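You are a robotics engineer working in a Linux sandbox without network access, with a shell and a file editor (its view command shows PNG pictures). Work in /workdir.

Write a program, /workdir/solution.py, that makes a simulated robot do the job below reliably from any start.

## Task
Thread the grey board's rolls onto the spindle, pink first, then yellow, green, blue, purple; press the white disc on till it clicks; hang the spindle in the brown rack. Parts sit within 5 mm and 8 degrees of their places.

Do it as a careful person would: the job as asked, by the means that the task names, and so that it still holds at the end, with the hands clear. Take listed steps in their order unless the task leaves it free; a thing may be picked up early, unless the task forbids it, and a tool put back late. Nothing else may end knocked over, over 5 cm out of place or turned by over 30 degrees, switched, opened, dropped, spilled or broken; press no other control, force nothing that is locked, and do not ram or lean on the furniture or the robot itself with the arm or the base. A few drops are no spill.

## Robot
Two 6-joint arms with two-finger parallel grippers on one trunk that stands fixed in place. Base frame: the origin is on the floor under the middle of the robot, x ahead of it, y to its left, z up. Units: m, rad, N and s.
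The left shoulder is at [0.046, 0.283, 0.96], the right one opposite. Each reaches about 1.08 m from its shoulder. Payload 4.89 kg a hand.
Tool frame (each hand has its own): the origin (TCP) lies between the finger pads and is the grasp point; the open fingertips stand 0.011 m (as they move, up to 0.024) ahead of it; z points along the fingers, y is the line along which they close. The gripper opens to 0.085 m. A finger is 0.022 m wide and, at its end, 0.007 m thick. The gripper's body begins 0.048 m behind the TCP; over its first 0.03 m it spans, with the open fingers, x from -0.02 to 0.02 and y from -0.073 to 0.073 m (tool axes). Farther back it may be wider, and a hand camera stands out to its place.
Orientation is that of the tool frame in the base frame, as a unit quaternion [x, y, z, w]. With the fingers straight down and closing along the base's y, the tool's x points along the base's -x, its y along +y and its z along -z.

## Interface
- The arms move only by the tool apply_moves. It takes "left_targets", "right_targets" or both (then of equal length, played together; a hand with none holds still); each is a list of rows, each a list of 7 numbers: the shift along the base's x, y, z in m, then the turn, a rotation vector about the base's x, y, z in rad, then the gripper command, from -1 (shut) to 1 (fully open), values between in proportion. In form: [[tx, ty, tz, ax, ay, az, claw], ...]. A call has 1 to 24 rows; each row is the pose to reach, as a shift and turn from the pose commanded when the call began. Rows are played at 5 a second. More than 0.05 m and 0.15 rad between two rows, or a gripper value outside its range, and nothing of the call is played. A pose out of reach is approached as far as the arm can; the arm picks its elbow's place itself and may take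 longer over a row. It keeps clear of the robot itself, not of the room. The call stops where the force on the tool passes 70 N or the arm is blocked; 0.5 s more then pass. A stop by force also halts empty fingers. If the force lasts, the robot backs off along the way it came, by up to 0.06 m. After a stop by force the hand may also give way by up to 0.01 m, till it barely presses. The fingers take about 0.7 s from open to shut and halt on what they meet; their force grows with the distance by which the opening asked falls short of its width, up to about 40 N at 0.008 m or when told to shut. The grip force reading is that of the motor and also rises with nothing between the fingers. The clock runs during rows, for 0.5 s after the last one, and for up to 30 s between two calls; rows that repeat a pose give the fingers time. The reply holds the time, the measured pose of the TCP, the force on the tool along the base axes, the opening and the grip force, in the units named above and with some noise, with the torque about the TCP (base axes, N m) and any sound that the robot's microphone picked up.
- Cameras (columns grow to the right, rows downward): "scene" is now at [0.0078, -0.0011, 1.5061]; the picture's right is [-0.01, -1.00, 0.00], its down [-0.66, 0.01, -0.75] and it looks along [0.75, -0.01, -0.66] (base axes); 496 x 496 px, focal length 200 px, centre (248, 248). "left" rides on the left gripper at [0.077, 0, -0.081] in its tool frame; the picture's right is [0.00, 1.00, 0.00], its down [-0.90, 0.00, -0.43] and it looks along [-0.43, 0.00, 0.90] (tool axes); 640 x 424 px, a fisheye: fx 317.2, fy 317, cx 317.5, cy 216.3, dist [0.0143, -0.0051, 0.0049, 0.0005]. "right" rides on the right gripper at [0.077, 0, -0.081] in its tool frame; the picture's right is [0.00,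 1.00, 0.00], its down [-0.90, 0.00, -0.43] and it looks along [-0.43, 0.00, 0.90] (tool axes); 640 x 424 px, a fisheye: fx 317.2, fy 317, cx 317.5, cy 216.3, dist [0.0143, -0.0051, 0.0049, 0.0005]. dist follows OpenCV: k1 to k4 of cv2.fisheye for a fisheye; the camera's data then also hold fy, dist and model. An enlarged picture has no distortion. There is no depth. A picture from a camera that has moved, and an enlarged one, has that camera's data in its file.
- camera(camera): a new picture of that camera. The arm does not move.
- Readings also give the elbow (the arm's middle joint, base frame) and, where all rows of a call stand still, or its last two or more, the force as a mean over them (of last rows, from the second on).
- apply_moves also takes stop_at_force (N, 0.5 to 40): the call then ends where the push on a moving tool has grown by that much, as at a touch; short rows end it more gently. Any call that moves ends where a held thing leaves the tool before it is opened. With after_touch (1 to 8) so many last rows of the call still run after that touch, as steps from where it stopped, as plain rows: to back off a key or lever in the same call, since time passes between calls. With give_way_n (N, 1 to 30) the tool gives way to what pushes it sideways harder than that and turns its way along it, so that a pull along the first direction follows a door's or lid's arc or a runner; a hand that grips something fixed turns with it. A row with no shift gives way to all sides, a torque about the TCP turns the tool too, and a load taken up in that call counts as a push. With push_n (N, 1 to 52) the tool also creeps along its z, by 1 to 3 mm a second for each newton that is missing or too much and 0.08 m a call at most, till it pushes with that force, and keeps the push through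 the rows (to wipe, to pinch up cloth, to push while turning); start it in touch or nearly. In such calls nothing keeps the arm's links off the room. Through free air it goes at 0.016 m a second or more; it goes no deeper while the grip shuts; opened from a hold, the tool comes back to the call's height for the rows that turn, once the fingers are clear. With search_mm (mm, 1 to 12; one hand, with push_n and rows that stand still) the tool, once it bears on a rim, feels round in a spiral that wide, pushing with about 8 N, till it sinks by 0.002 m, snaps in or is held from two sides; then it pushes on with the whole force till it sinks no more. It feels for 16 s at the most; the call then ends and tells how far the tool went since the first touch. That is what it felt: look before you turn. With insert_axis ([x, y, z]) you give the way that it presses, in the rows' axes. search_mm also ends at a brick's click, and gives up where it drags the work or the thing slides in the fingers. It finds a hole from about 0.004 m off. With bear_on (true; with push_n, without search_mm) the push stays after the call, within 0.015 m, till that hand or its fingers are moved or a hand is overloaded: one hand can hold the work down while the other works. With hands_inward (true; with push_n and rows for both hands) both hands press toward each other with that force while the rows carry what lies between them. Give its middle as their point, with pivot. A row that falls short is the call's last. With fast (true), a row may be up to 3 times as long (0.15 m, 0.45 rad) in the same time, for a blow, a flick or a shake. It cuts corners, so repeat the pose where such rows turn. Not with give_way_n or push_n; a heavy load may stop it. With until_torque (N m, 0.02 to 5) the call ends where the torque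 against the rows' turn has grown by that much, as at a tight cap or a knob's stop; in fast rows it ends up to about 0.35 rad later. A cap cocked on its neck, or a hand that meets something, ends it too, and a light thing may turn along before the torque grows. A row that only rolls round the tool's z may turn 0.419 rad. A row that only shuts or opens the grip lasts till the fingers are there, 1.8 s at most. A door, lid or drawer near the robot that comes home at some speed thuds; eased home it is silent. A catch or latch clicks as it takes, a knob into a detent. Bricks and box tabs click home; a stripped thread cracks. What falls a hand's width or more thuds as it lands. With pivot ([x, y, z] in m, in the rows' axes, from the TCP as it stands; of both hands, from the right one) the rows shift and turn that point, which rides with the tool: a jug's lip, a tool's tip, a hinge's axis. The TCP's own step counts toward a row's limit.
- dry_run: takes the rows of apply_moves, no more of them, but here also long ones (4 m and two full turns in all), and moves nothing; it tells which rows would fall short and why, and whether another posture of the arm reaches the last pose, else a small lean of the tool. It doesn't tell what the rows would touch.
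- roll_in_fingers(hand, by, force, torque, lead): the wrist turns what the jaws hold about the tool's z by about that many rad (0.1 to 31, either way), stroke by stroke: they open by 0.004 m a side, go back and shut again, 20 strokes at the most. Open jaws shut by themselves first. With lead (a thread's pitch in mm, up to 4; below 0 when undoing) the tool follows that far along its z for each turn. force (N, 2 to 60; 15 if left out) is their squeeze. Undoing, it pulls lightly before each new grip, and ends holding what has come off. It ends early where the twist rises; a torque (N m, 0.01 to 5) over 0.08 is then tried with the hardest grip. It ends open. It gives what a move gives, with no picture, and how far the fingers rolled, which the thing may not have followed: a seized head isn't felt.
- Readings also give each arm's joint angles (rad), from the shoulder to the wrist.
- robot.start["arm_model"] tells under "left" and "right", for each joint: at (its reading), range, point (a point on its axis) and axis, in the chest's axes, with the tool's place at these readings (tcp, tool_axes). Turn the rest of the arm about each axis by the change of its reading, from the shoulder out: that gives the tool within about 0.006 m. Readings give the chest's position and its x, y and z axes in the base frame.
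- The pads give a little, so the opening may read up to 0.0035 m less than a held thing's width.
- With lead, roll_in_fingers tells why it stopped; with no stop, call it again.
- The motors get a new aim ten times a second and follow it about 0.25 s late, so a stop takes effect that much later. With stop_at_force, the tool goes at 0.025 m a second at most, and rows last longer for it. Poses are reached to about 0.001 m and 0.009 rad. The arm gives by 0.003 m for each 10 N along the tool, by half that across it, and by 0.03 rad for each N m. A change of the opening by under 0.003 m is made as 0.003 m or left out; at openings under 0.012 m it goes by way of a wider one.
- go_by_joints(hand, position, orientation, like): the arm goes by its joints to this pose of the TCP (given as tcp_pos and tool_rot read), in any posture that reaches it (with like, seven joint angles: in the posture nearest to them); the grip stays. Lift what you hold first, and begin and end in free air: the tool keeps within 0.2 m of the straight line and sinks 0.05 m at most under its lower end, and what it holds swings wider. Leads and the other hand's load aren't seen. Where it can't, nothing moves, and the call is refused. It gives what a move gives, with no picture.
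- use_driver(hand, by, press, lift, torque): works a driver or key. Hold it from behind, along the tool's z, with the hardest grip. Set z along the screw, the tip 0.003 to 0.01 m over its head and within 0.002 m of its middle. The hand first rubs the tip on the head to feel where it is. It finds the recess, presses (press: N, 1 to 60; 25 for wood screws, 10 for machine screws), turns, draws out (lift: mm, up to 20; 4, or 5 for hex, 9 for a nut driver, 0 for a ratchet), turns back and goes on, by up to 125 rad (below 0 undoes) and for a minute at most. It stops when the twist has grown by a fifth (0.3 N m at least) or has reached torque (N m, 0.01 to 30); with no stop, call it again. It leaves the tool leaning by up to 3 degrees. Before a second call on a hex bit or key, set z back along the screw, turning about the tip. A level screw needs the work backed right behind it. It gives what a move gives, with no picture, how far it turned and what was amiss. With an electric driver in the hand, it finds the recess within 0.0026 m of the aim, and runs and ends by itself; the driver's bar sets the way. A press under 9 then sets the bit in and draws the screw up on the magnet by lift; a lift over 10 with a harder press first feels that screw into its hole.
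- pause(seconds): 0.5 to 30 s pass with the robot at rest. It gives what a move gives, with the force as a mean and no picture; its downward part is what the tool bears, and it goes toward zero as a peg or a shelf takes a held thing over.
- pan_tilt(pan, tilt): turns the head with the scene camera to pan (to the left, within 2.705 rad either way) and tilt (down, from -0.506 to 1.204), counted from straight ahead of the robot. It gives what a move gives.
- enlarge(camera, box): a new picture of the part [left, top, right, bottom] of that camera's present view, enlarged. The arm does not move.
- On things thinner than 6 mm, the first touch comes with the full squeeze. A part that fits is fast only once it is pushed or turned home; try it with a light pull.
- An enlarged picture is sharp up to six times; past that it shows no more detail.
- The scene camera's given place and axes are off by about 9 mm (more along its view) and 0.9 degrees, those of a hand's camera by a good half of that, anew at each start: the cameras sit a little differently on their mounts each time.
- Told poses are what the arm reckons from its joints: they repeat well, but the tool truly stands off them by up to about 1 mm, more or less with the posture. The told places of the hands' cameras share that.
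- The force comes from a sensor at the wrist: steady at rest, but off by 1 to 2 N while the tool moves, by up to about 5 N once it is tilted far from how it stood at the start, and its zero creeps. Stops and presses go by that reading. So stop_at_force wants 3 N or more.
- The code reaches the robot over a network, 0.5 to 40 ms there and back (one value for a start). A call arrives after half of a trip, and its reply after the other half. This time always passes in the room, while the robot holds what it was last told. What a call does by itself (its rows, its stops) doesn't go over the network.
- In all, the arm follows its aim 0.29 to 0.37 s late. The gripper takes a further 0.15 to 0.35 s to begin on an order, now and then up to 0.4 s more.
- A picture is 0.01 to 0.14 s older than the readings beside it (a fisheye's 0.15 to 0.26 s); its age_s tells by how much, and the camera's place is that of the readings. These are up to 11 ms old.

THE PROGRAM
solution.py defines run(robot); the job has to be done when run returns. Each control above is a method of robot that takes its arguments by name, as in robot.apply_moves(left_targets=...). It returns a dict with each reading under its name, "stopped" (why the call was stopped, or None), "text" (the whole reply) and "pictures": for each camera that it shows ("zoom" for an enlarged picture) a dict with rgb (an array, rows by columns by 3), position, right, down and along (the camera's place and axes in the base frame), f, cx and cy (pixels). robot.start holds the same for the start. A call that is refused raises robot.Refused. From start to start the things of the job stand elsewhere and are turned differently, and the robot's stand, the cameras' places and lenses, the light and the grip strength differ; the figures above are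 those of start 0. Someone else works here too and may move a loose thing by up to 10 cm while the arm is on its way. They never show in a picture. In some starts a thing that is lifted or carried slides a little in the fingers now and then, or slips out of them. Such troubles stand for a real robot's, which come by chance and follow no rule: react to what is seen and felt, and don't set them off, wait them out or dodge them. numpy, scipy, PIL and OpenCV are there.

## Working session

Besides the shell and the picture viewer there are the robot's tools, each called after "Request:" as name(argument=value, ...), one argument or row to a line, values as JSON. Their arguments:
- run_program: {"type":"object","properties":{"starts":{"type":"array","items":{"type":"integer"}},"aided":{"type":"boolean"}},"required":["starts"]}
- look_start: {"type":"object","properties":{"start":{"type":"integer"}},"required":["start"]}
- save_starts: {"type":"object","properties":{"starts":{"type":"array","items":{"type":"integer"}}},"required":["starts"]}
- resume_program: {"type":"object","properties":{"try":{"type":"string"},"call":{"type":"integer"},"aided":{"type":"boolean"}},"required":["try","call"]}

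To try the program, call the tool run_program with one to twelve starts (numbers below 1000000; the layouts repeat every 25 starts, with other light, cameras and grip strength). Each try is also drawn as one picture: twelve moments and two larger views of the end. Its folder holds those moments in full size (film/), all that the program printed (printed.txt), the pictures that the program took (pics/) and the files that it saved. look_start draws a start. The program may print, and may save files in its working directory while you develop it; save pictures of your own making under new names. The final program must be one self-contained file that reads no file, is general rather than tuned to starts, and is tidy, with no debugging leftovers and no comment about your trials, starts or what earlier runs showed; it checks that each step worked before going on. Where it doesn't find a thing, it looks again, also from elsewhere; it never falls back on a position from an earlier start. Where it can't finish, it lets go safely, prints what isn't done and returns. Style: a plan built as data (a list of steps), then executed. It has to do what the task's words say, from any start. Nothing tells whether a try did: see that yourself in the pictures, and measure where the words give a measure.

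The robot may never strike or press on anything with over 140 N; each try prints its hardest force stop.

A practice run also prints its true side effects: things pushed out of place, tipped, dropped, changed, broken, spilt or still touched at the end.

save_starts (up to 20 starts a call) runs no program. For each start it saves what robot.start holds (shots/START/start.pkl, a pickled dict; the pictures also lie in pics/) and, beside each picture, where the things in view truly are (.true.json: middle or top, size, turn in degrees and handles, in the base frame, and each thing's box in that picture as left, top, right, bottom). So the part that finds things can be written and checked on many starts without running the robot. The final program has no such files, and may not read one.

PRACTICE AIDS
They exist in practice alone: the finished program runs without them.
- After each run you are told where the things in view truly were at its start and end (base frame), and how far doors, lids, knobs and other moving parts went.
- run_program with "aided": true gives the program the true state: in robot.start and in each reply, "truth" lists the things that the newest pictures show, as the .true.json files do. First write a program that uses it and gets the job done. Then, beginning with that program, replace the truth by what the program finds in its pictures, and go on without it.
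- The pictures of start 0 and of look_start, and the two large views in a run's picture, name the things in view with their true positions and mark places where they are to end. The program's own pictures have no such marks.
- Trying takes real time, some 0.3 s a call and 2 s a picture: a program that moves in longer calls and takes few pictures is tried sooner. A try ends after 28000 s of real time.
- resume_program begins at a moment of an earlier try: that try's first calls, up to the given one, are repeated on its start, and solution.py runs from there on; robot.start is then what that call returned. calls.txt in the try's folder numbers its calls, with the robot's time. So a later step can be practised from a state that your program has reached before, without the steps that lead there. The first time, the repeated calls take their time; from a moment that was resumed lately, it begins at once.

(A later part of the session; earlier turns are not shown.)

```bash
cd /workdir; cat > tab.py <<'E'
import json,glob,os,sys
for s in sorted(map(int,os.listdir('shots'))):
    if s<int(sys.argv[1]): continue
    th={}
    for f in glob.glob(f'shots/{s}/pics/*.true.json'):
        for t in json.load(open(f))['things']: th[t['name']]=t
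    print('start',s)
    for n,t in sorted(th.items()):
        if 'size' not in t: print('   ',t); continue
        print('   ',n.ljust(18),t['centre'],t['yaw'],t['tilt'],{k:v for k,v in t.items() if k not in('name','centre','size','yaw','tilt','box','foot_top_z')} or '')
E
python3 tab.py 12
```

```text
start 12
    blue washi roll    [0.782, -0.263, 0.766] -18.0 0 
    {'name': 'botanical book page', 'centre': [1.008, -0.428, 0.75], 'corners': [[1.097, -0.466, 0.75], [1.062, -0.348, 0.75], [0.92, -0.391, 0.75], [0.955, -0.508, 0.75]], 'top_z': 0.75, 'own_corners': [[0.92, -0.391, 0.75], [0.955, -0.508, 0.75], [1.097, -0.466, 0.75], [1.062, -0.348, 0.75]], 'lies_open': 1.0, 'box': [43, 322, 69, 339]}
    double-sided tape roll [0.938, -0.438, 0.754] 177.0 1 
    end disc           [0.851, 0.016, 0.763] 65.0 0 
    green washi roll   [0.69, -0.199, 0.766] -171.0 0 
    grey craft board   [0.744, -0.077, 0.761] -89.0 0 
    pink washi roll    [0.692, 0.209, 0.766] 114.0 0 
    {'name': 'playground photo', 'centre': [1.011, -0.408, 0.751], 'corners': [[1.073, -0.435, 0.751], [1.059, -0.36, 0.751], [0.949, -0.381, 0.751], [0.963, -0.456, 0.751]], 'top_z': 0.751, 'own_corners': [[0.949, -0.381, 0.751], [0.963, -0.456, 0.751], [1.073, -0.435, 0.751], [1.059, -0.36, 0.751]], 'lies_open': 1.0, 'box': [55, 332, 74, 346]}
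    purple washi roll  [0.868, 0.141, 0.764] 81.0 18 
    small kraft tape roll [1.01, -0.324, 0.756] -168.0 0 
    walnut tape rack   [0.848, -0.147, 0.791] 47.0 0 
    wide script tape roll [0.975, -0.351, 0.77] -121.0 0 
    wooden spindle     [0.651, -0.051, 0.816] 0.0 0 
    yellow washi roll  [0.865, -0.266, 0.766] -161.0 0 
start 13
    beach sticker photo [0.966, 0.457, 0.751] -90.0 0 
    black journal pen  [0.897, 0.344, 0.755] -88.0 90 
    blue washi roll    [0.626, -0.097, 0.764] 3.0 19 
    double-sided tape roll [0.938, -0.388, 0.754] 177.0 1 
    end disc           [0.868, 0.05, 0.763] -11.0 0 
    green washi roll   [0.737, 0.233, 0.766] 57.0 0 
    grey craft board   [0.752, -0.025, 0.761] -90.0 0 
    meadow sticker photo [0.966, 0.373, 0.751] -90.0 0 
    pen cap            [0.899, 0.29, 0.756] -88.0 90 
    pink washi roll    [0.637, -0.003, 0.766] -169.0 0 
    purple washi roll  [0.685, 0.139, 0.766] 147.0 0 
    small kraft tape roll [1.01, -0.274, 0.756] -168.0 0 
    walnut tape rack   [0.875, -0.129, 0.791] 161.0 7 
    wide script tape roll [0.975, -0.301, 0.77] -121.0 0 
    wooden spindle     [0.628, -0.224, 0.807] -155.0 0 
    yellow washi roll  [0.712, -0.039, 0.766] 178.0 0 
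start 14
    blue washi roll    [0.765, -0.473, 0.766] -120.0 0 
    end disc           [0.732, -0.275, 0.763] -69.0 26 
    green washi roll   [0.778, -0.15, 0.766] -27.0 0 
    grey craft board   [0.85, -0.199, 0.761] -89.0 0 
    pink washi roll    [0.732, 0.066, 0.766] 73.0 0 
    purple washi roll  [0.848, -0.03, 0.766] -9.0 0 
    walnut tape rack   [0.907, -0.282, 0.791] 62.0 0 
    wooden spindle     [1.052, -0.167, 0.766] 89.0 95 
    yellow washi roll  [0.95, -0.407, 0.766] 126.0 0 
start 15
    blue washi roll    [0.817, -0.317, 0.766] -44.0 25 
    end disc           [0.701, -0.04, 0.763] -126.0 0 
    green washi roll   [0.907, 0.064, 0.766] -169.0 0 
    grey craft board   [0.799, -0.024, 0.761] -89.0 0 
    pink washi roll    [0.912, 0.153, 0.766] 109.0 0 
    purple washi roll  [0.778, 0.189, 0.766] -71.0 0 
    walnut tape rack   [0.869, -0.054, 0.791] -175.0 0 
    wooden spindle     [0.851, 0.222, 0.816] -140.0 0 
    yellow washi roll  [0.702, -0.313, 0.766] 175.0 0 
start 16
    blue washi roll    [0.724, -0.372, 0.766] -179.0 0 
    end disc           [0.714, 0.027, 0.763] -164.0 0 
    green washi roll   [0.843, 0.108, 0.766] 17.0 0 
    grey craft board   [0.748, -0.127, 0.761] -90.0 0 
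    pink washi roll    [0.637, -0.181, 0.766] 148.0 0 
    purple washi roll  [0.693, -0.103, 0.766] 139.0 0 
    walnut tape rack   [0.785, -0.17, 0.791] 90.0 0 
    wooden spindle     [0.945, -0.1, 0.766] 90.0 95 
    yellow washi roll  [0.82, -0.328, 0.766] -141.0 0 
start 17
    black journal pen  [0.947, 0.344, 0.755] -88.0 90 
    blue washi roll    [0.76, -0.298, 0.766] -121.0 0 
    end disc           [0.677, -0.033, 0.763] 52.0 27 
    green washi roll   [0.858, 0.033, 0.766] -104.0 0 
    grey craft board   [0.796, -0.011, 0.761] -89.0 0 
    pen cap            [0.949, 0.29, 0.756] -88.0 90 
    pink washi roll    [0.702, 0.042, 0.766] -153.0 0 
    purple washi roll  [0.77, 0.087, 0.766] -61.0 0 
    walnut tape rack   [0.742, -0.126, 0.791] 5.0 0 
    wooden spindle     [0.676, 0.191, 0.816] 166.0 0 
    yellow washi roll  [0.677, -0.25, 0.764] 51.0 20 
start 18
    blue washi roll    [0.879, -0.296, 0.763] 36.0 16 
    end disc           [0.702, 0.03, 0.763] 132.0 0 
    green washi roll   [0.861, -0.085, 0.766] 74.0 0 
    grey craft board   [0.75, -0.09, 0.761] -90.0 0 
    pink washi roll    [0.848, 0.082, 0.766] -131.0 0 
    purple washi roll  [0.681, -0.14, 0.766] 12.0 0 
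    walnut tape rack   [0.803, -0.197, 0.791] 14.0 0 
    wooden spindle     [0.635, 0.046, 0.816] -94.0 0 
    yellow washi roll  [0.706, -0.364, 0.766] 99.0 0 
start 19
    blue washi roll    [0.704, -0.317, 0.766] -81.0 0 
    end disc           [0.706, -0.399, 0.761] 47.0 21 
    green washi roll   [0.873, 0.02, 0.766] -48.0 0 
    grey craft board   [0.8, -0.103, 0.761] -91.0 0 
    pink washi roll    [0.906, -0.058, 0.766] -152.0 0 
    purple washi roll  [0.903, 0.147, 0.766] -88.0 0 
    walnut tape rack   [0.74, -0.2, 0.791] -121.0 0 
    wooden spindle     [0.724, -0.02, 0.816] -143.0 0 
    yellow washi roll  [0.806, -0.073, 0.766] 8.0 0 
start 20
    blue washi roll    [0.657, -0.296, 0.766] 55.0 0 
    double-sided tape roll [0.938, -0.438, 0.754] 177.0 1 
    end disc           [0.724, -0.162, 0.763] -136.0 0 
    green washi roll   [0.622, 0.072, 0.764] 102.0 19 
    grey craft board   [0.749, -0.102, 0.761] -90.0 0 
    pen cap            [0.899, 0.24, 0.756] -88.0 90 
    pink washi roll    [0.622, -0.093, 0.764] -81.0 19 
    purple washi roll  [0.783, 0.178, 0.766] 105.0 0 
    walnut tape rack   [0.859, -0.161, 0.791] 122.0 0 
    wide script tape roll [0.975, -0.351, 0.77] -121.0 0 
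    wooden spindle     [0.955, -0.06, 0.766] -112.0 95 
    yellow washi roll  [0.749, -0.254, 0.766] -90.0 0 
start 21
    beach sticker photo [0.966, 0.407, 0.751] -90.0 0 
    black journal pen  [0.897, 0.294, 0.755] -88.0 90 
    blue washi roll    [0.721, -0.122, 0.766] -80.0 0 
    end disc           [0.671, -0.323, 0.763] -8.0 0 
    green washi roll   [0.714, -0.015, 0.766] 132.0 0 
    grey craft board   [0.767, -0.088, 0.761] -91.0 0 
    meadow sticker photo [0.966, 0.323, 0.751] -90.0 0 
    pen cap            [0.899, 0.24, 0.756] -88.0 90 
    pink washi roll    [0.681, 0.086, 0.766] 48.0 0 
    purple washi roll  [0.653, 0.199, 0.764] 81.0 18 
    walnut tape rack   [0.834, 0.142, 0.791] -23.0 0 
    wooden spindle     [0.767, -0.195, 0.816] 139.0 0 
    yellow washi roll  [0.754, -0.311, 0.766] 29.0 0 
start 22
    blue washi roll    [0.779, -0.233, 0.766] 102.0 0 
    end disc           [0.715, -0.211, 0.763] -79.0 0 
    green washi roll   [0.708, 0.104, 0.766] -68.0 0 
    pink washi roll    [0.75, 0.001, 0.766] 71.0 0 
    purple washi roll  [0.906, -0.003, 0.766] -59.0 0 
    walnut tape rack   [0.897, -0.136, 0.791] 37.0 0 
    wooden spindle     [0.869, 0.084, 0.816] -24.0 0 
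    yellow washi roll  [0.922, -0.256, 0.766] 135.0 24 
start 23
    blue washi roll    [0.751, -0.225, 0.766] -109.0 0 
    end disc           [0.9, -0.277, 0.763] 13.0 0 
    green washi roll   [0.723, 0.132, 0.766] 129.0 0 
    grey craft board   [0.804, -0.052, 0.761] -90.0 0 
    pen cap            [0.949, 0.29, 0.756] -88.0 90 
    pink washi roll    [0.726, -0.087, 0.766] 17.0 0 
    purple washi roll  [0.711, 0.054, 0.766] 12.0 0 
    walnut tape rack   [0.878, -0.164, 0.791] -84.0 0 
    wooden spindle     [0.78, -0.015, 0.816] 162.0 0 
    yellow washi roll  [0.927, 0.0, 0.765] 61.0 21 
start 24
    blue washi roll    [0.654, -0.056, 0.766] 30.0 0 
    end disc           [0.703, -0.294, 0.763] -174.0 0 
    green washi roll   [0.869, -0.03, 0.765] -4.0 23 
    grey craft board   [0.747, -0.05, 0.761] -91.0 0 
    pink washi roll    [0.768, 0.141, 0.766] -131.0 0 
    purple washi roll  [0.698, 0.072, 0.766] 68.0 0 
    walnut tape rack   [0.814, -0.193, 0.791] -109.0 0 
    wooden spindle     [0.628, 0.191, 0.807] -85.0 0 
    yellow washi roll  [0.869, -0.338, 0.763] 102.0 16 
start 25
    black journal pen  [0.997, 0.294, 0.755] -88.0 90 
    blue washi roll    [0.748, -0.045, 0.766] 141.0 0 
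    end disc           [0.972, -0.172, 0.762] 9.0 25 
    green washi roll   [0.792, 0.091, 0.766] -64.0 0 
    pen cap            [0.999, 0.24, 0.756] -88.0 90 
    pink washi roll    [0.816, 0.188, 0.766] -2.0 0 
    purple washi roll  [0.774, -0.128, 0.766] -24.0 0 
    walnut tape rack   [0.881, -0.114, 0.791] 92.0 0 
    wooden spindle     [1.062, -0.05, 0.766] 75.0 95 
    yellow washi roll  [0.979, -0.296, 0.765] -82.0 21 
start 26
    blue washi roll    [0.684, -0.028, 0.766] 126.0 0 
    {'name': 'botanical book page', 'centre': [1.058, -0.378, 0.75], 'corners': [[1.147, -0.416, 0.75], [1.112, -0.298, 0.75], [0.97, -0.341, 0.75], [1.005, -0.458, 0.75]], 'top_z': 0.75, 'own_corners': [[0.97, -0.341, 0.75], [1.005, -0.458, 0.75], [1.147, -0.416, 0.75], [1.112, -0.298, 0.75]], 'lies_open': 1.0, 'box': [76, 335, 110, 355]}
    double-sided tape roll [0.988, -0.388, 0.754] 177.0 1 
    end disc           [0.885, 0.129, 0.763] 125.0 0 
    green washi roll   [0.796, 0.253, 0.766] 137.0 0 
    grey craft board   [0.796, -0.01, 0.761] -89.0 0 
    pink washi roll    [0.831, 0.017, 0.766] 8.0 0 
    {'name': 'playground photo', 'centre': [1.061, -0.358, 0.751], 'corners': [[1.123, -0.385, 0.751], [1.109, -0.31, 0.751], [0.999, -0.331, 0.751], [1.013, -0.406, 0.751]], 'top_z': 0.751, 'own_corners': [[0.999, -0.331, 0.751], [1.013, -0.406, 0.751], [1.123, -0.385, 0.751], [1.109, -0.31, 0.751]], 'lies_open': 1.0, 'box': [89, 345, 110, 359]}
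    purple washi roll  [0.8, 0.166, 0.766] 158.0 0 
    small kraft tape roll [1.06, -0.274, 0.756] -168.0 0 
    walnut tape rack   [0.765, -0.256, 0.791] -25.0 0 
    wide script tape roll [1.025, -0.301, 0.77] -121.0 0 
    wooden spindle     [0.889, 0.236, 0.816] 71.0 0 
    yellow washi roll  [0.906, -0.25, 0.766] 4.0 0 
start 27
    black journal pen  [0.897, 0.394, 0.755] -88.0 90 
    blue washi roll    [0.674, -0.201, 0.766] 45.0 0 
    double-sided tape roll [0.938, -0.338, 0.754] 177.0 1 
    end disc           [0.681, -0.289, 0.761] 60.0 19 
    green washi roll   [0.653, 0.161, 0.766] -114.0 0 
    grey craft board   [0.75, 0.01, 0.761] -90.0 0 
    pen cap            [0.899, 0.34, 0.756] -88.0 90 
    pink washi roll    [0.858, 0.156, 0.766] -39.0 0 
    purple washi roll  [0.697, -0.002, 0.766] -55.0 0 
    small kraft tape roll [1.01, -0.224, 0.756] -168.0 0 
    walnut tape rack   [0.729, -0.1, 0.791] -13.0 0 
    wide script tape roll [0.975, -0.251, 0.77] -121.0 0 
    wooden spindle     [0.946, -0.049, 0.766] 89.0 95 
    yellow washi roll  [0.816, -0.26, 0.766] 88.0 0 
start 28
    blue washi roll    [0.894, -0.037, 0.766] 74.0 0 
    end disc           [0.684, 0.044, 0.762] -111.0 23 
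    green washi roll   [0.793, -0.207, 0.766] -163.0 0 
    pink washi roll    [0.698, -0.092, 0.766] 80.0 0 
    purple washi roll  [0.739, 0.144, 0.766] 41.0 0 
    walnut tape rack   [0.909, -0.186, 0.791] 56.0 0 
    wooden spindle     [0.773, -0.116, 0.787] 154.0 90 
    yellow washi roll  [0.781, -0.121, 0.766] -150.0 0 
start 29
    blue washi roll    [0.745, -0.208, 0.766] 178.0 0 
    end disc           [0.923, -0.151, 0.761] -41.0 19 
    green washi roll   [0.806, 0.105, 0.766] -6.0 0 
    pink washi roll    [0.706, -0.059, 0.766] 170.0 0 
    purple washi roll  [0.687, 0.096, 0.766] 6.0 0 
    walnut tape rack   [0.81, -0.097, 0.791] 170.0 0 
    wooden spindle     [0.918, 0.071, 0.816] -89.0 0 
    yellow washi roll  [0.846, -0.238, 0.766] 139.0 0 
start 50
    blue washi roll    [0.748, -0.045, 0.766] 141.0 0 
    end disc           [0.972, -0.173, 0.762] 9.0 25 
    green washi roll   [0.792, 0.091, 0.766] -64.0 0 
    grey craft board   [0.848, -0.082, 0.761] -88.0 0 
    pink washi roll    [0.816, 0.188, 0.766] -2.0 0 
    purple washi roll  [0.774, -0.128, 0.766] -24.0 0 
    walnut tape rack   [0.881, -0.114, 0.791] 92.0 0 
    wooden spindle     [1.062, -0.05, 0.766] 75.0 95 
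    yellow washi roll  [0.979, -0.296, 0.765] -82.0 21 
start 75
    blue washi roll    [0.748, -0.045, 0.766] 141.0 0 
    end disc           [0.972, -0.173, 0.762] 9.0 25 
    green washi roll   [0.792, 0.091, 0.766] -64.0 0 
    pink washi roll    [0.816, 0.188, 0.766] -2.0 0 
    purple washi roll  [0.774, -0.128, 0.766] -24.0 0 
    walnut tape rack   [0.881, -0.114, 0.791] 92.0 0 
    wooden spindle     [1.062, -0.05, 0.766] 75.0 95 
    yellow washi roll  [0.979, -0.296, 0.765] -82.0 21 
start 100
    blue washi roll    [0.748, -0.045, 0.766] 141.0 0 
    end disc           [0.972, -0.173, 0.762] 9.0 25 
    green washi roll   [0.792, 0.091, 0.766] -64.0 0 
    grey craft board   [0.848, -0.082, 0.761] -88.0 0 
    pink washi roll    [0.816, 0.188, 0.766] -2.0 0 
    purple washi roll  [0.774, -0.128, 0.766] -24.0 0 
    walnut tape rack   [0.881, -0.114, 0.791] 92.0 0 
    wooden spindle     [1.062, -0.05, 0.766] 75.0 95 
    yellow washi roll  [0.979, -0.296, 0.765] -82.0 21 
```

```bash
cd /workdir; mkdir -p dev; cat > solution.py <<'E'
import numpy as np, pickle
from scipy.spatial.transform import Rotation as Rot
def run(robot):
    st=robot.start
    print(st['truth'] if 'truth' in st else None)
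    T={t['name']:t for t in st['truth']} if isinstance(st['truth'],list) else st['truth']
    cur={h:(np.array(st[h+'_tcp_pos']),Rot.from_quat(st[h+'_tool_rot'])) for h in('left','right')}
    def move(h,p,R,g=1):
        p0,R0=cur[h]; d=np.array(p)-p0; rv=(R*R0.inv()).as_rotvec()
        n=int(max(1,np.ceil(np.linalg.norm(d)/0.04),np.ceil(np.linalg.norm(rv)/0.12)))
        rows=[[*(d*k/n),*(rv*k/n),g] for k in range(1,n+1)]
        r=robot.apply_moves(**{h+'_targets':rows})
        print(r['text'], list(r['pictures'].keys()))
        cur[h]=(np.array(p),R)
        return r
    D=Rot.from_quat([0,1,0,0])
    def look(h,tgt,dist,R):
        along=R.apply([-0.43,0,0.903]); cam=np.array(tgt)-along*dist
        move(h,cam-R.apply([0.077,0,-0.081]),R)
        robot.pause(seconds=0.5)
        r=robot.camera(camera=h)
        r=robot.enlarge(camera=h,box=[220,140,420,290])
        print({k:v for k,v in r['pictures']['zoom'].items() if k!='rgb'},r['pictures']['zoom']['rgb'].shape)
    look('left',T['wooden spindle']['centre'],0.22,D)
    look('left',T['wooden spindle']['centre'],0.22,Rot.from_euler('y',-35,degrees=True)*D)
    look('left',T['end disc']['centre'],0.2,D)
    look('left',T['purple washi roll']['centre'],0.2,D)
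    look('right',T['walnut tape rack']['centre'],0.22,D)
    look('right',T['walnut tape rack']['centre'],0.22,Rot.from_euler('y',-30,degrees=True)*D)
    look('right',T['walnut tape rack']['centre'],0.25,Rot.from_euler('y',25,degrees=True)*D)
    r=robot.enlarge(camera='scene',box=[190,220,320,300])
    print({k:v for k,v in r['pictures']['zoom'].items() if k!='rgb'},r['pictures']['zoom']['rgb'].shape)
E
```

```text
(no output)
```

Request:
run_program(
  starts=[1],
  aided=true,
)

```text
start 1: the program ran to its end; ended at 21 s after 29 calls; force stops 0; side effects: none; picture: runs/004_start1/film.png
truly, at the start (base frame, m): walnut tape rack middle [0.765, -0.256, 0.791], turned -25.0 degrees; wooden spindle middle [0.889, 0.236, 0.816], turned 71.0 degrees; pink washi roll middle [0.831, 0.017, 0.766], turned 8.0 degrees; yellow washi roll middle [0.906, -0.25, 0.766], turned 4.0 degrees; green washi roll middle [0.796, 0.253, 0.766], turned 137.0 degrees; blue washi roll middle [0.684, -0.028, 0.766], turned 126.0 degrees; purple washi roll middle [0.8, 0.166, 0.766], turned 158.0 degrees; end disc middle [0.885, 0.129, 0.763], turned 125.0 degrees
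truly, at the end (base frame, m): walnut tape rack middle [0.765, -0.256, 0.791], turned -25.0 degrees; wooden spindle middle [0.889, 0.236, 0.816], turned 71.0 degrees; pink washi roll middle [0.831, 0.017, 0.766], turned 8.0 degrees; yellow washi roll middle [0.906, -0.25, 0.766], turned 4.0 degrees; green washi roll middle [0.796, 0.253, 0.766], turned 137.0 degrees; blue washi roll middle [0.684, -0.028, 0.766], turned 126.0 degrees; purple washi roll middle [0.8, 0.166, 0.766], turned 158.0 degrees; end disc middle [0.885, 0.129, 0.763], turned 125.0 degrees; grey craft board middle [0.796, -0.01, 0.761], turned -89.0 degrees; pen cap middle [0.949, 0.29, 0.756], turned -88.0 degrees; black journal pen middle [0.947, 0.344, 0.755], turned -88.0 degrees; wide script tape roll middle [1.025, -0.301, 0.77], turned -121.0 degrees; double-sided tape roll middle [0.988, -0.388, 0.754], turned 177.0 degrees; curl of backing paper middle [1.016, 0.012, 0.753], its own corners [[1.045, 0.022, 0.75], [0.997, -0.015, 0.75], [0.997, -0.015, 0.756], [1.045, 0.022, 0.756]], 77% lying open; small kraft tape roll middle [1.06, -0.274, 0.756], turned -168.0 degrees; meadow sticker photo middle [1.016, 0.373, 0.751], turned -90.0 degrees
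truly, parts that move: bead page marker turns from -100 (shut) to 100 (open) degrees: 0.4 at the start, 0.4 to 0.4 on the way, 0.4 at the end; bead page marker turns from -100 (shut) to 100 (open) degrees: 0.4 at the start, 0.4 to 0.4 on the way, 0.4 at the end; bead page marker turns from -100 (shut) to 100 (open) degrees: 0.4 at the start, 0.4 to 0.4 on the way, 0.4 at the end
2e-01]), 'f': 964.0, 'cx': 311.2, 'cy': 324.2, 'age_s': 0.229} (640, 640, 3)
clock: 16.6
left_tcp_pos: [0.7906, 0.1662, 0.8655]
left_tool_rot: [-0.001, 1.0, -0.002, 0.0]
left_wrist_force: [-0.1, -0.1, -0.7]
left_torque: [0.03, -0.02, 0.0]
left_grip_width: 0.0851
left_finger_force: 0.1
left_joint angles: [0.159, 0.785, 0.0, 1.185, 1.97, 1.567, 0.161]
left_elbow: [0.3561, 0.3661, 1.2599]
right_tcp_pos: [0.6912, -0.2559, 0.8838]
right_tool_rot: [0.0, 0.966, -0.002, 0.259]
right_wrist_force: [1.1, 0.2, -0.1]
right_torque: [-0.01, 0.11, 0.01]
right_grip_width: 0.0851
right_finger_force: 0.0
right_joint angles: [0.059, 0.44, 0.0, 2.005, 2.969, 1.604, 0.051]
right_elbow: [0.2399, -0.4021, 1.344]
right joints allow a turn about the tool's z of: [2.967, -2.967]
chest position: [-0.0001, 0.0002, 0.96]
chest axes: [[1.0, -0.0001, 0.0], [0.0001, 1.0, 0.0], [0.0, 0.0, 1.0]]
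head pan, tilt: [-0.012, 0.588] []
{'position': array([ 0.5843, -0.2552,  0.915 ]), 'right': array([ 0.001 ,  1.    , -0.0027]), 'down': array([0.5667, 0.0016, 0.8239]), 'along': array([ 0.8239, -0.0024, -0.5667]), 'f': 964.0, 'cx': 311.2, 'cy': 324.2, 'age_s': 0.209} (640, 640, 3)
clock: 20.0
left_tcp_pos: [0.7907, 0.1663, 0.8656]
left_tool_rot: [-0.001, 1.0, -0.002, 0.0]
left_wrist_force: [-0.1, 0.1, 0.4]
left_torque: [0.0, -0.01, 0.0]
left_grip_width: 0.0851
left_finger_force: 0.2
left_joint angles: [0.159, 0.785, 0.0, 1.185, 1.972, 1.567, 0.161]
left_elbow: [0.3561, 0.3661, 1.2599]
right_tcp_pos: [0.7989, -0.2557, 0.9359]
right_tool_rot: [0.0, 0.977, 0.002, -0.215]
right_wrist_force: [-0.3, 0.1, -0.4]
right_torque: [-0.01, 0.02, -0.03]
right_grip_width: 0.0851
right_finger_force: 0.1
right_joint angles: [0.035, 1.025, 0.0, 0.504, 1.096, 1.553, 0.031]
right_elbow: [0.4231, -0.4001, 1.1809]
right joints allow a turn about the tool's z of: [2.967, -2.967]
chest position: [0.0001, 0.0002, 0.96]
chest axes: [[1.0, 0.0, -0.0001], [0.0, 1.0, 0.0], [0.0001, 0.0, 1.0]]
head pan, tilt: [-0.012, 0.588] []
{'position': array([ 0.7638, -0.256 ,  1.0405]), 'right': array([0.0025, 1.    , 0.0033]), 'down': array([ 1.    , -0.0025,  0.0089]), 'along': array([ 0.0089,  0.0033, -1.    ]), 'f': 964.0, 'cx': 311.2, 'cy': 324.2, 'age_s': 0.23} (640, 640, 3)
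{'position': array([ 1.3300e-02, -1.2000e-03,  1.5187e+00]), 'right': array([-0.0115, -0.9999,  0.    ]), 'down': array([-0.5554,  0.0064, -0.8315]), 'along': array([ 0.8315, -0.0096, -0.5555]), 'f': 916.9, 'cx': 221.3, 'cy': 202.2, 'age_s': 0.119} (496, 496, 3)
```

```bash
cd /workdir; ls runs/004_start1 runs/004_start1/pics; cat runs/004_start1/calls.txt | cut -c1-200; head -c 2500 runs/004_start1/printed.txt
```

```text
runs/004_start1:
calls.txt
film
film.png
pics
printed.txt
solution.py

runs/004_start1/pics:
000_left.json
000_left.png
000_right.json
000_right.png
000_scene.json
000_scene.png
003_left.json
003_left.png
004_zoom.json
004_zoom.png
008_left.json
008_left.png
009_zoom.json
009_zoom.png
012_left.json
012_left.png
013_zoom.json
013_zoom.png
017_left.json
017_left.png
018_zoom.json
018_zoom.png
021_right.json
021_right.png
022_zoom.json
022_zoom.png
026_right.json
026_right.png
027_zoom.json
027_zoom.png
030_right.json
030_right.png
031_zoom.json
031_zoom.png
032_zoom.json
032_zoom.png
1 2.4 s apply_moves
2 3.5 s pause
3 3.5 s camera
4 3.5 s enlarge
5 5.5 s apply_moves
6 6.5 s pause
7 6.5 s camera
8 6.6 s enlarge
9 8.4 s apply_moves
10 9.5 s pause
11 9.5 s camera
12 9.6 s enlarge
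13 10.9 s apply_moves
14 11.9 s pause
15 11.9 s camera
16 12.0 s enlarge
17 13.8 s apply_moves
18 14.9 s pause
19 14.9 s camera
20 15.0 s enlarge
21 16.6 s apply_moves
22 17.7 s pause
23 17.7 s camera
24 17.8 s enlarge
25 20.0 s apply_moves
26 21.1 s pause
27 21.1 s camera
28 21.1 s enlarge
29 21.2 s enlarge
[{'name': 'walnut tape rack', 'centre': [0.765, -0.256, 0.791], 'size': [0.125, 0.072, 0.065], 'yaw': -25.0, 'tilt': 0, 'foot_top_z': [0.759, 0.824]}, {'name': 'wooden spindle', 'centre': [0.889, 0.236, 0.816], 'size': [0.04, 0.04, 0.115], 'yaw': 71.0, 'tilt': 0, 'foot_top_z': [0.759, 0.874]}, {'name': 'pink washi roll', 'centre': [0.831, 0.017, 0.766], 'size': [0.043, 0.043, 0.015], 'yaw': 8.0, 'tilt': 0, 'foot_top_z': [0.759, 0.774]}, {'name': 'yellow washi roll', 'centre': [0.906, -0.25, 0.766], 'size': [0.043, 0.043, 0.015], 'yaw': 4.0, 'tilt': 0, 'foot_top_z': [0.759, 0.774]}, {'name': 'green washi roll', 'centre': [0.796, 0.253, 0.766], 'size': [0.043, 0.043, 0.015], 'yaw': 137.0, 'tilt': 0, 'foot_top_z': [0.759, 0.774]}, {'name': 'blue washi roll', 'centre': [0.684, -0.028, 0.766], 'size': [0.043, 0.043, 0.015], 'yaw': 126.0, 'tilt': 0, 'foot_top_z': [0.759, 0.774]}, {'name': 'purple washi roll', 'centre': [0.8, 0.166, 0.766], 'size': [0.043, 0.043, 0.015], 'yaw': 158.0, 'tilt': 0, 'foot_top_z': [0.759, 0.774]}, {'name': 'end disc', 'centre': [0.885, 0.129, 0.763], 'size': [0.04, 0.04, 0.009], 'yaw': 125.0, 'tilt': 0, 'foot_top_z': [0.759, 0.768]}]
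clock: 2.4
left_tcp_pos: [0.8715, 0.2367, 0.933]
left_tool_rot: [0.0, 1.0, 0.0, -0.001]
left_wrist_force: [0.0, 0.1, -0.1]
left_torque: [0.0, 0.0, -0.01]
left_grip_width: 0.0851
left_finger_force: 0.1
left_joint angles: [0.061, 0.899, 0.0, 0.799, 1.695, 1.571, 0.059]
left_elbow: [0.392, 0.3931, 1.225]
right_tcp_pos: [0.6084, -0.3102, 1.0426]
right_tool_rot: [0.0, 1.0, 0.0, -0.001]
right_wrist_force: [-0.2, 0.2, -0.3]
right_torque: [-0.03, -0.01, -0.01]
right_grip_width: 0.0851
right_finger_force: 0.0
right_joint angles: [-0.045, 0.148, 0.0, 1.669, 1.817, 1.571, -0.045]
right_elbow: [0.1231, -0.4159, 1.3801]
left joints allow a turn about the tool's z of: [2.967, -2.967]
chest position: [0.0001, 0.0003, 0.96]
chest axes: [[1.0, -0.0001, -0.0001], [0.0001, 1.0, -0.0001], [0.0001, 0.0001, 1.0]]
head pan, tilt: [-0.012, 0.588] []
{'position': array([0.7949, 0.2362, 1.0153]), 'right': array([ 1.7e-03,  1.0e+00, -5.0e-04]), 'down': array([ 0.9026, -0.0012,  0.4305]), 'along': array([ 0.4305, -0.0012, -0.9026]), 'f': 964.0, 'cx': 311.2, 'cy': 324.2, 'age_s': 0.214} (640, 640, 3)
clock: 5.5
left_tcp_pos: [0.8072, 0.2368, 0.9024]
left_tool_rot: [0.001, 0.954, 0.0, 0.3]
left_wrist_force: [1.8, -0.1, 0.9]
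left_torque: [0.02, 0.26, -0.02]
left_grip_width: 0.0851
left_finger_force: 0.1
left_joint angles: [0.08, 0.621,
```

View /workdir/runs/004_start1/film.png

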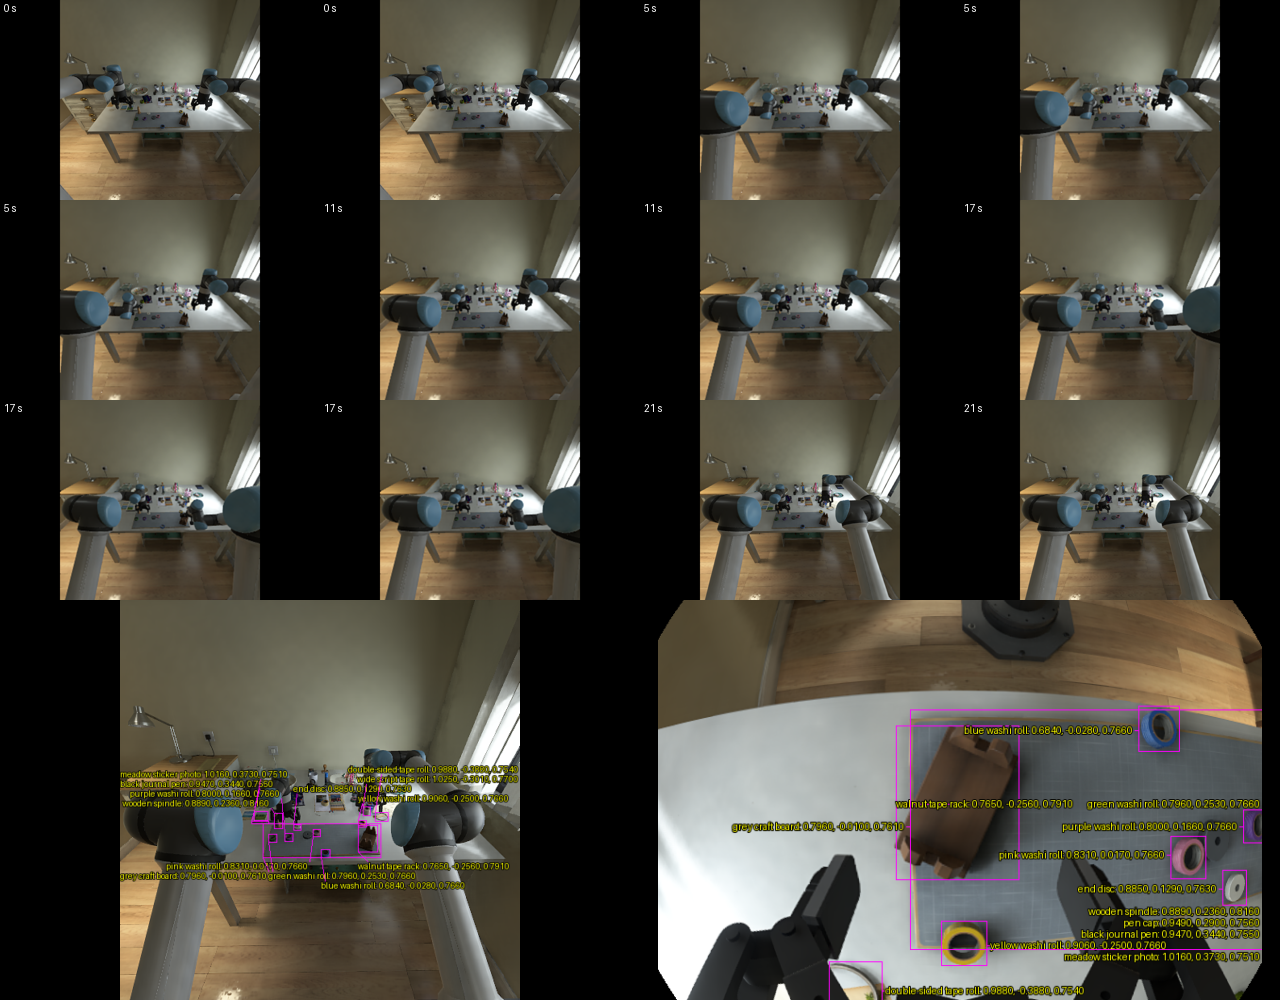

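```bash
cd /workdir; cat > dev/mos.py <<'E'
import sys,cv2,numpy as np
def mos(files,out,cols=2,w=640,rot=False):
    ims=[]
    for f in files:
        im=cv2.imread(f) if isinstance(f,str) else f
        if rot: im=im[::-1,::-1].copy()
        im=cv2.resize(im,(w,int(im.shape[0]*w/im.shape[1])),interpolation=cv2.INTER_AREA if w<im.shape[1] else cv2.INTER_CUBIC)
        if isinstance(f,str): cv2.putText(im,f[-28:],(4,14),0,0.45,(0,255,255),1)
        ims.append(im)
    h=max(i.shape[0] for i in ims); rows=(len(ims)+cols-1)//cols
    M=np.zeros((rows*h,cols*w,3),np.uint8)
    for k,i in enumerate(ims): M[k//cols*h:k//cols*h+i.shape[0],k%cols*w:k%cols*w+w]=i
    cv2.imwrite(out,M)
if __name__=='__main__':
    mos(sys.argv[4:],sys.argv[1],int(sys.argv[2]),int(sys.argv[3]))
E
P=runs/004_start1/pics; python3 dev/mos.py pics/a.png 2 640 $P/004_zoom.png $P/009_zoom.png $P/013_zoom.png $P/018_zoom.png;python3 dev/mos.py pics/b.png 2 640 $P/022_zoom.png $P/027_zoom.png $P/031_zoom.png $P/032_zoom.png; python3 dev/mos.py pics/c.png 2 640 $P/003_left.png $P/008_left.png $P/012_left.png $P/021_right.png $P/026_right.png $P/030_right.png
```

```text
(no output)
```

View /workdir/pics/a.png

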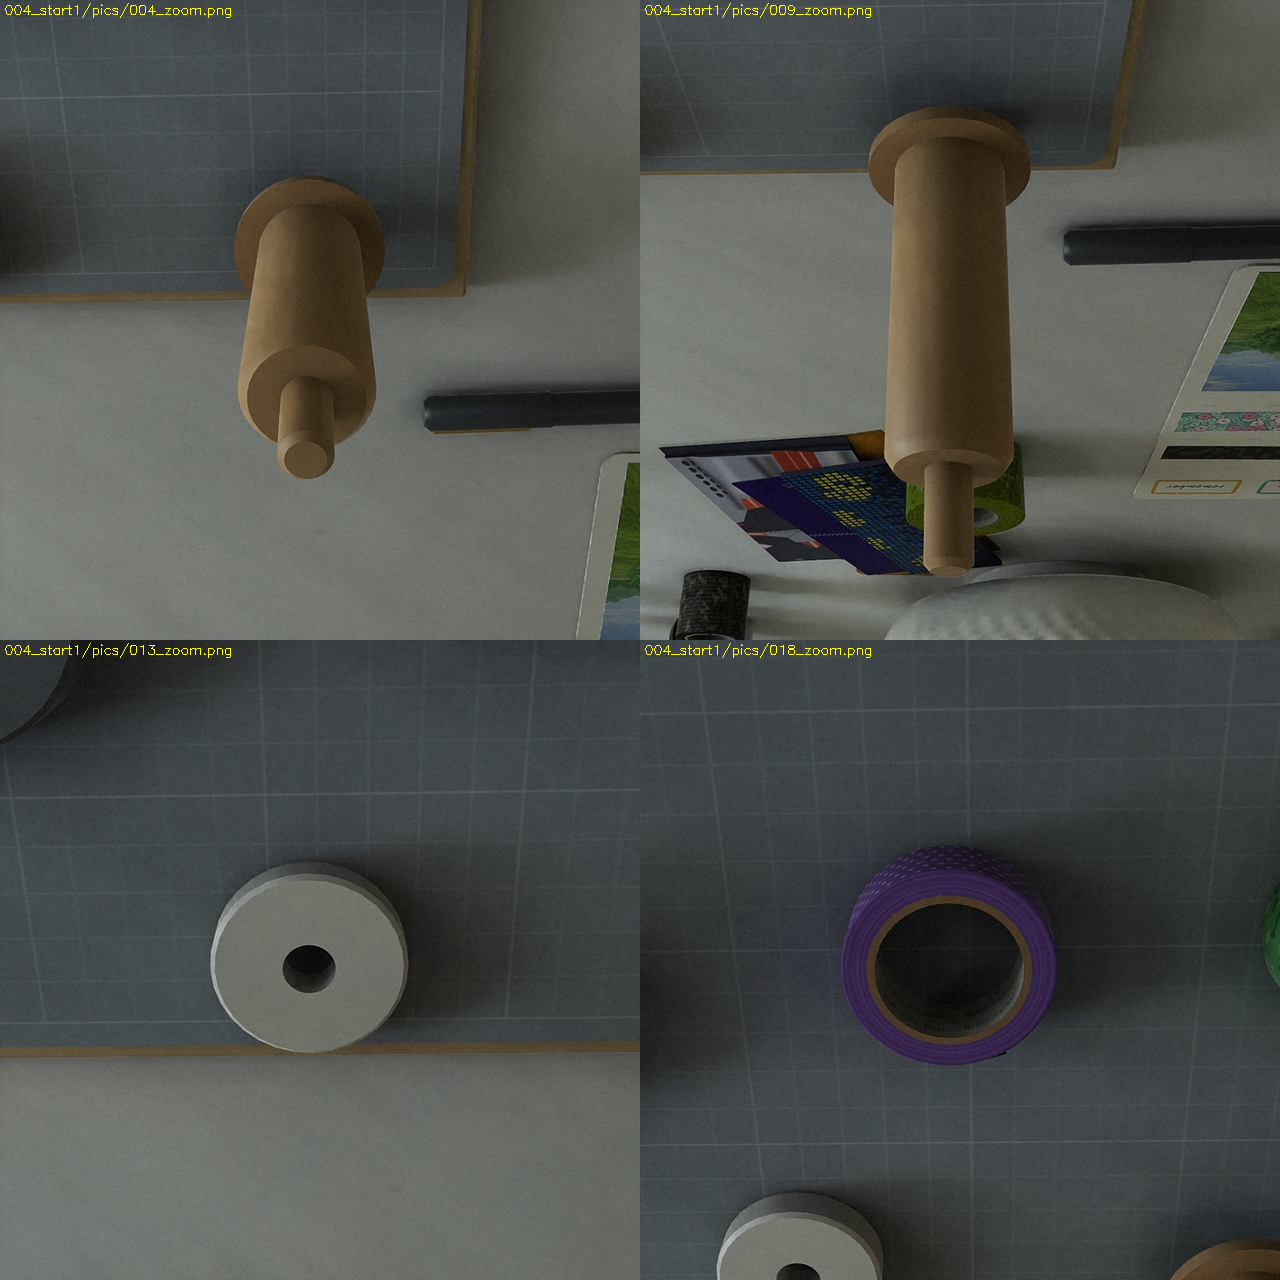

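View /workdir/pics/b.png

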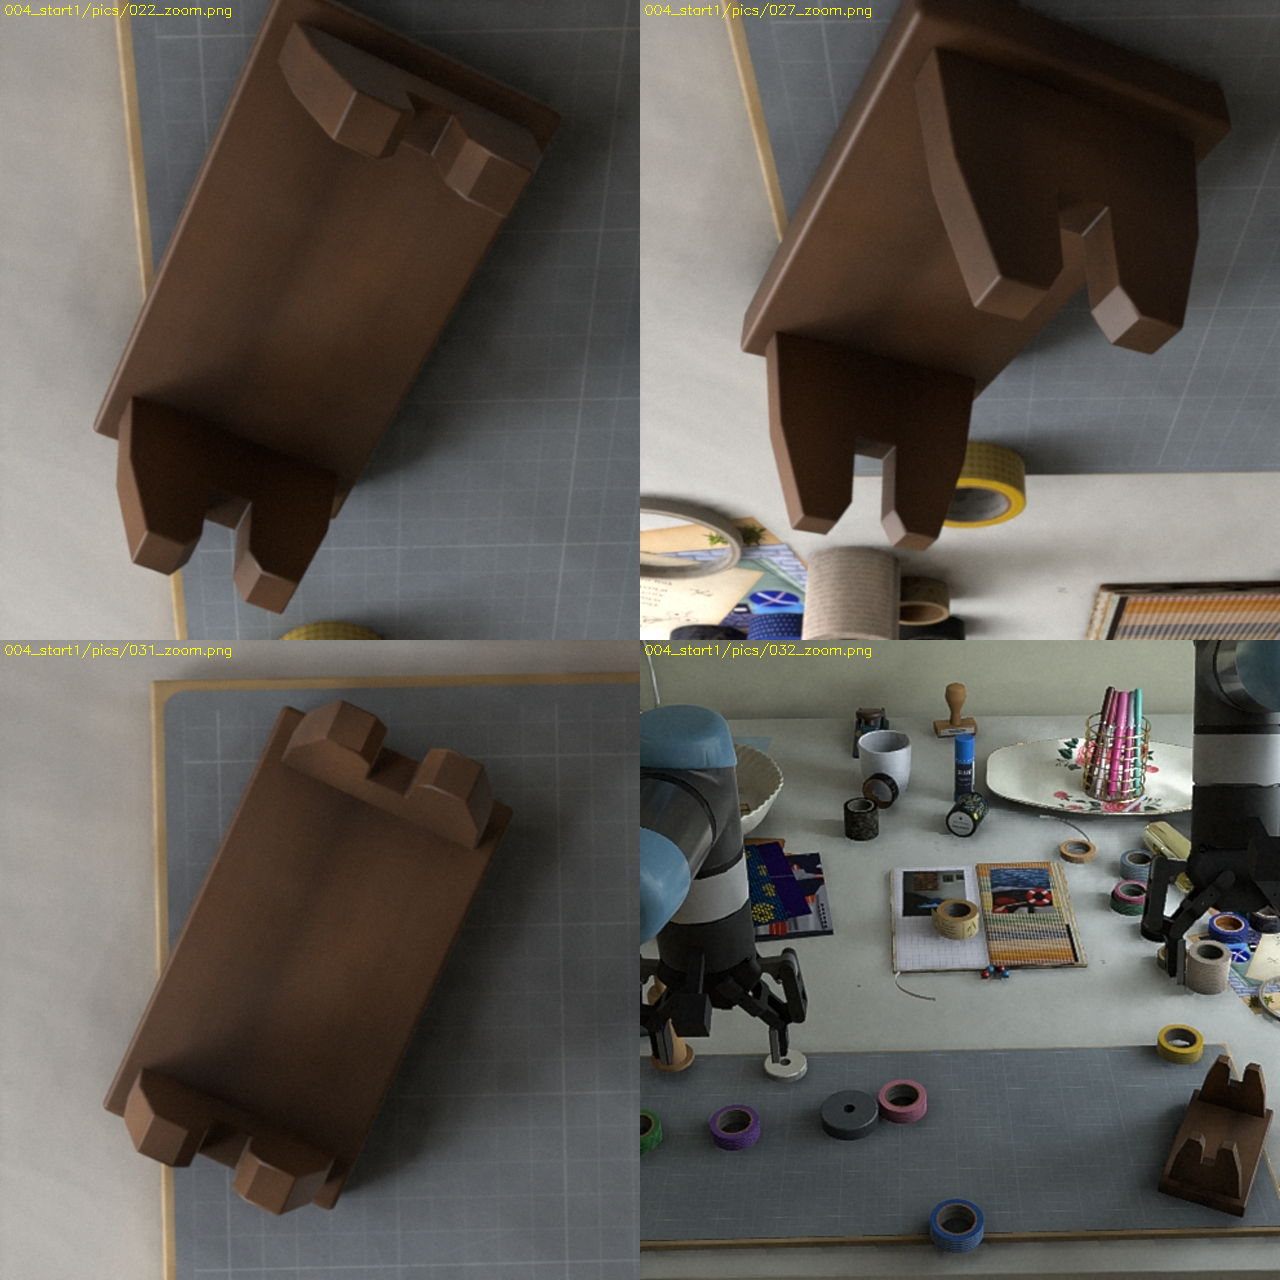

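View /workdir/pics/c.png

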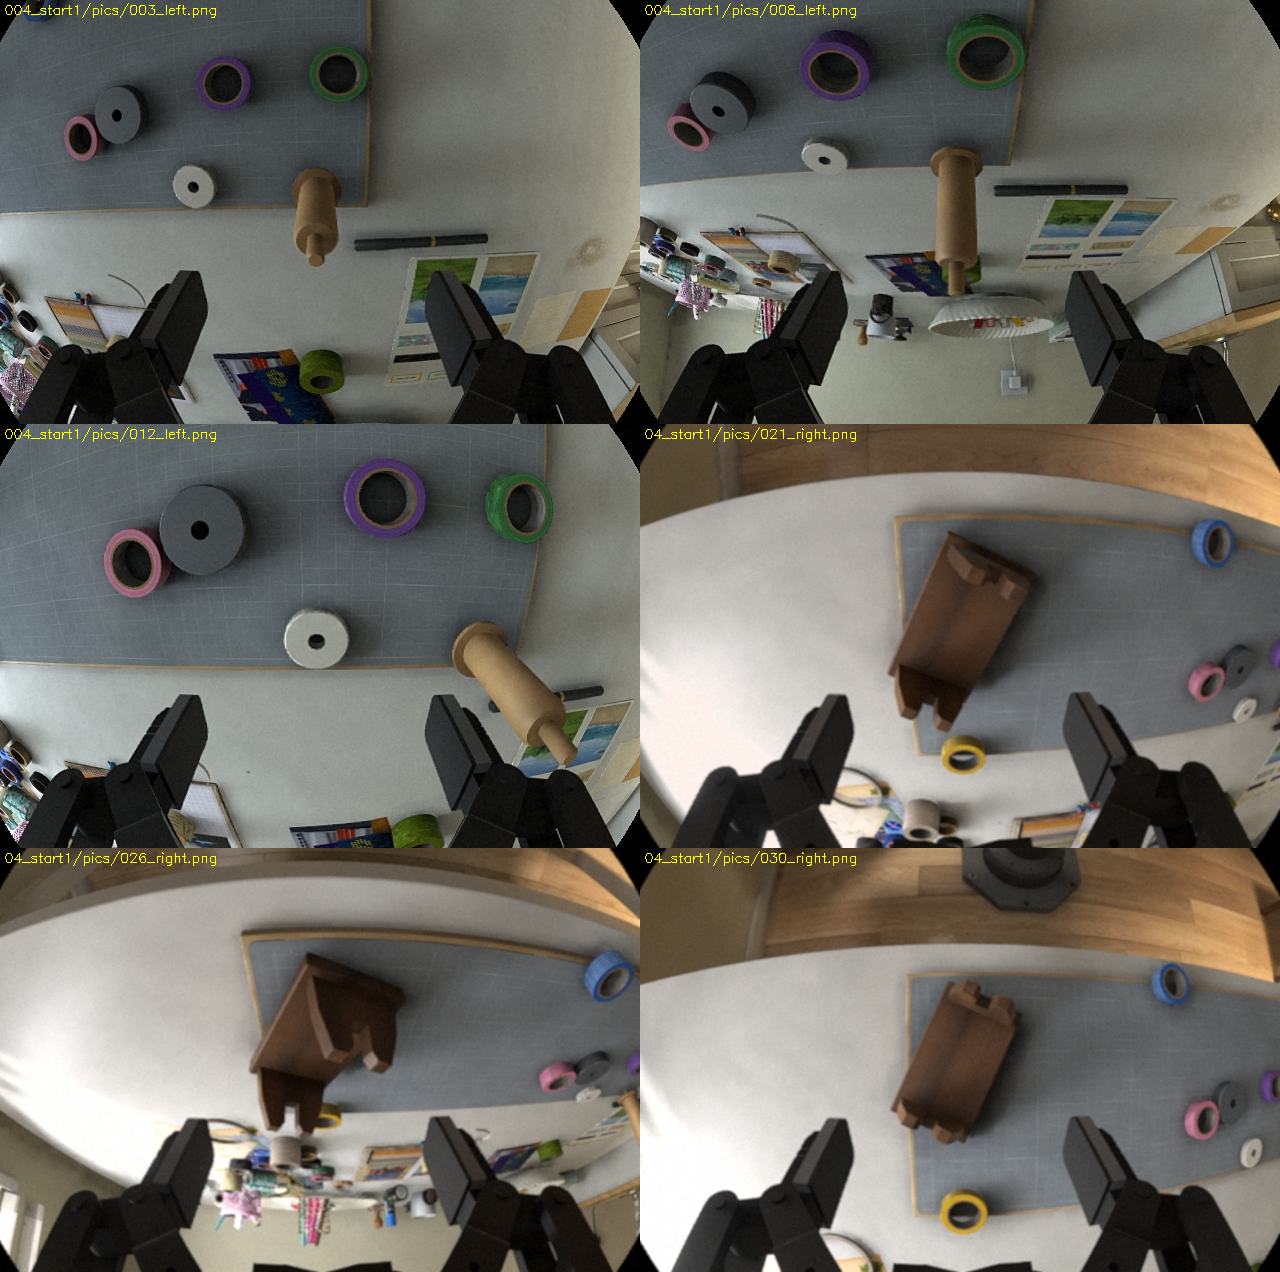

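```bash
cd /workdir; python3 - <<'E'
import sys; sys.path.insert(0,'dev')
from mos import mos
import cv2
ims=[]
for s in range(2,26):
    im=cv2.imread(f'shots/{s}/pics/000_right.png')[120:400,140:640].copy(); cv2.putText(im,str(s),(4,24),0,0.9,(0,255,255),2); ims.append(im)
mos(ims,'pics/a.png',4,400)
E
```

```text
(no output)
```

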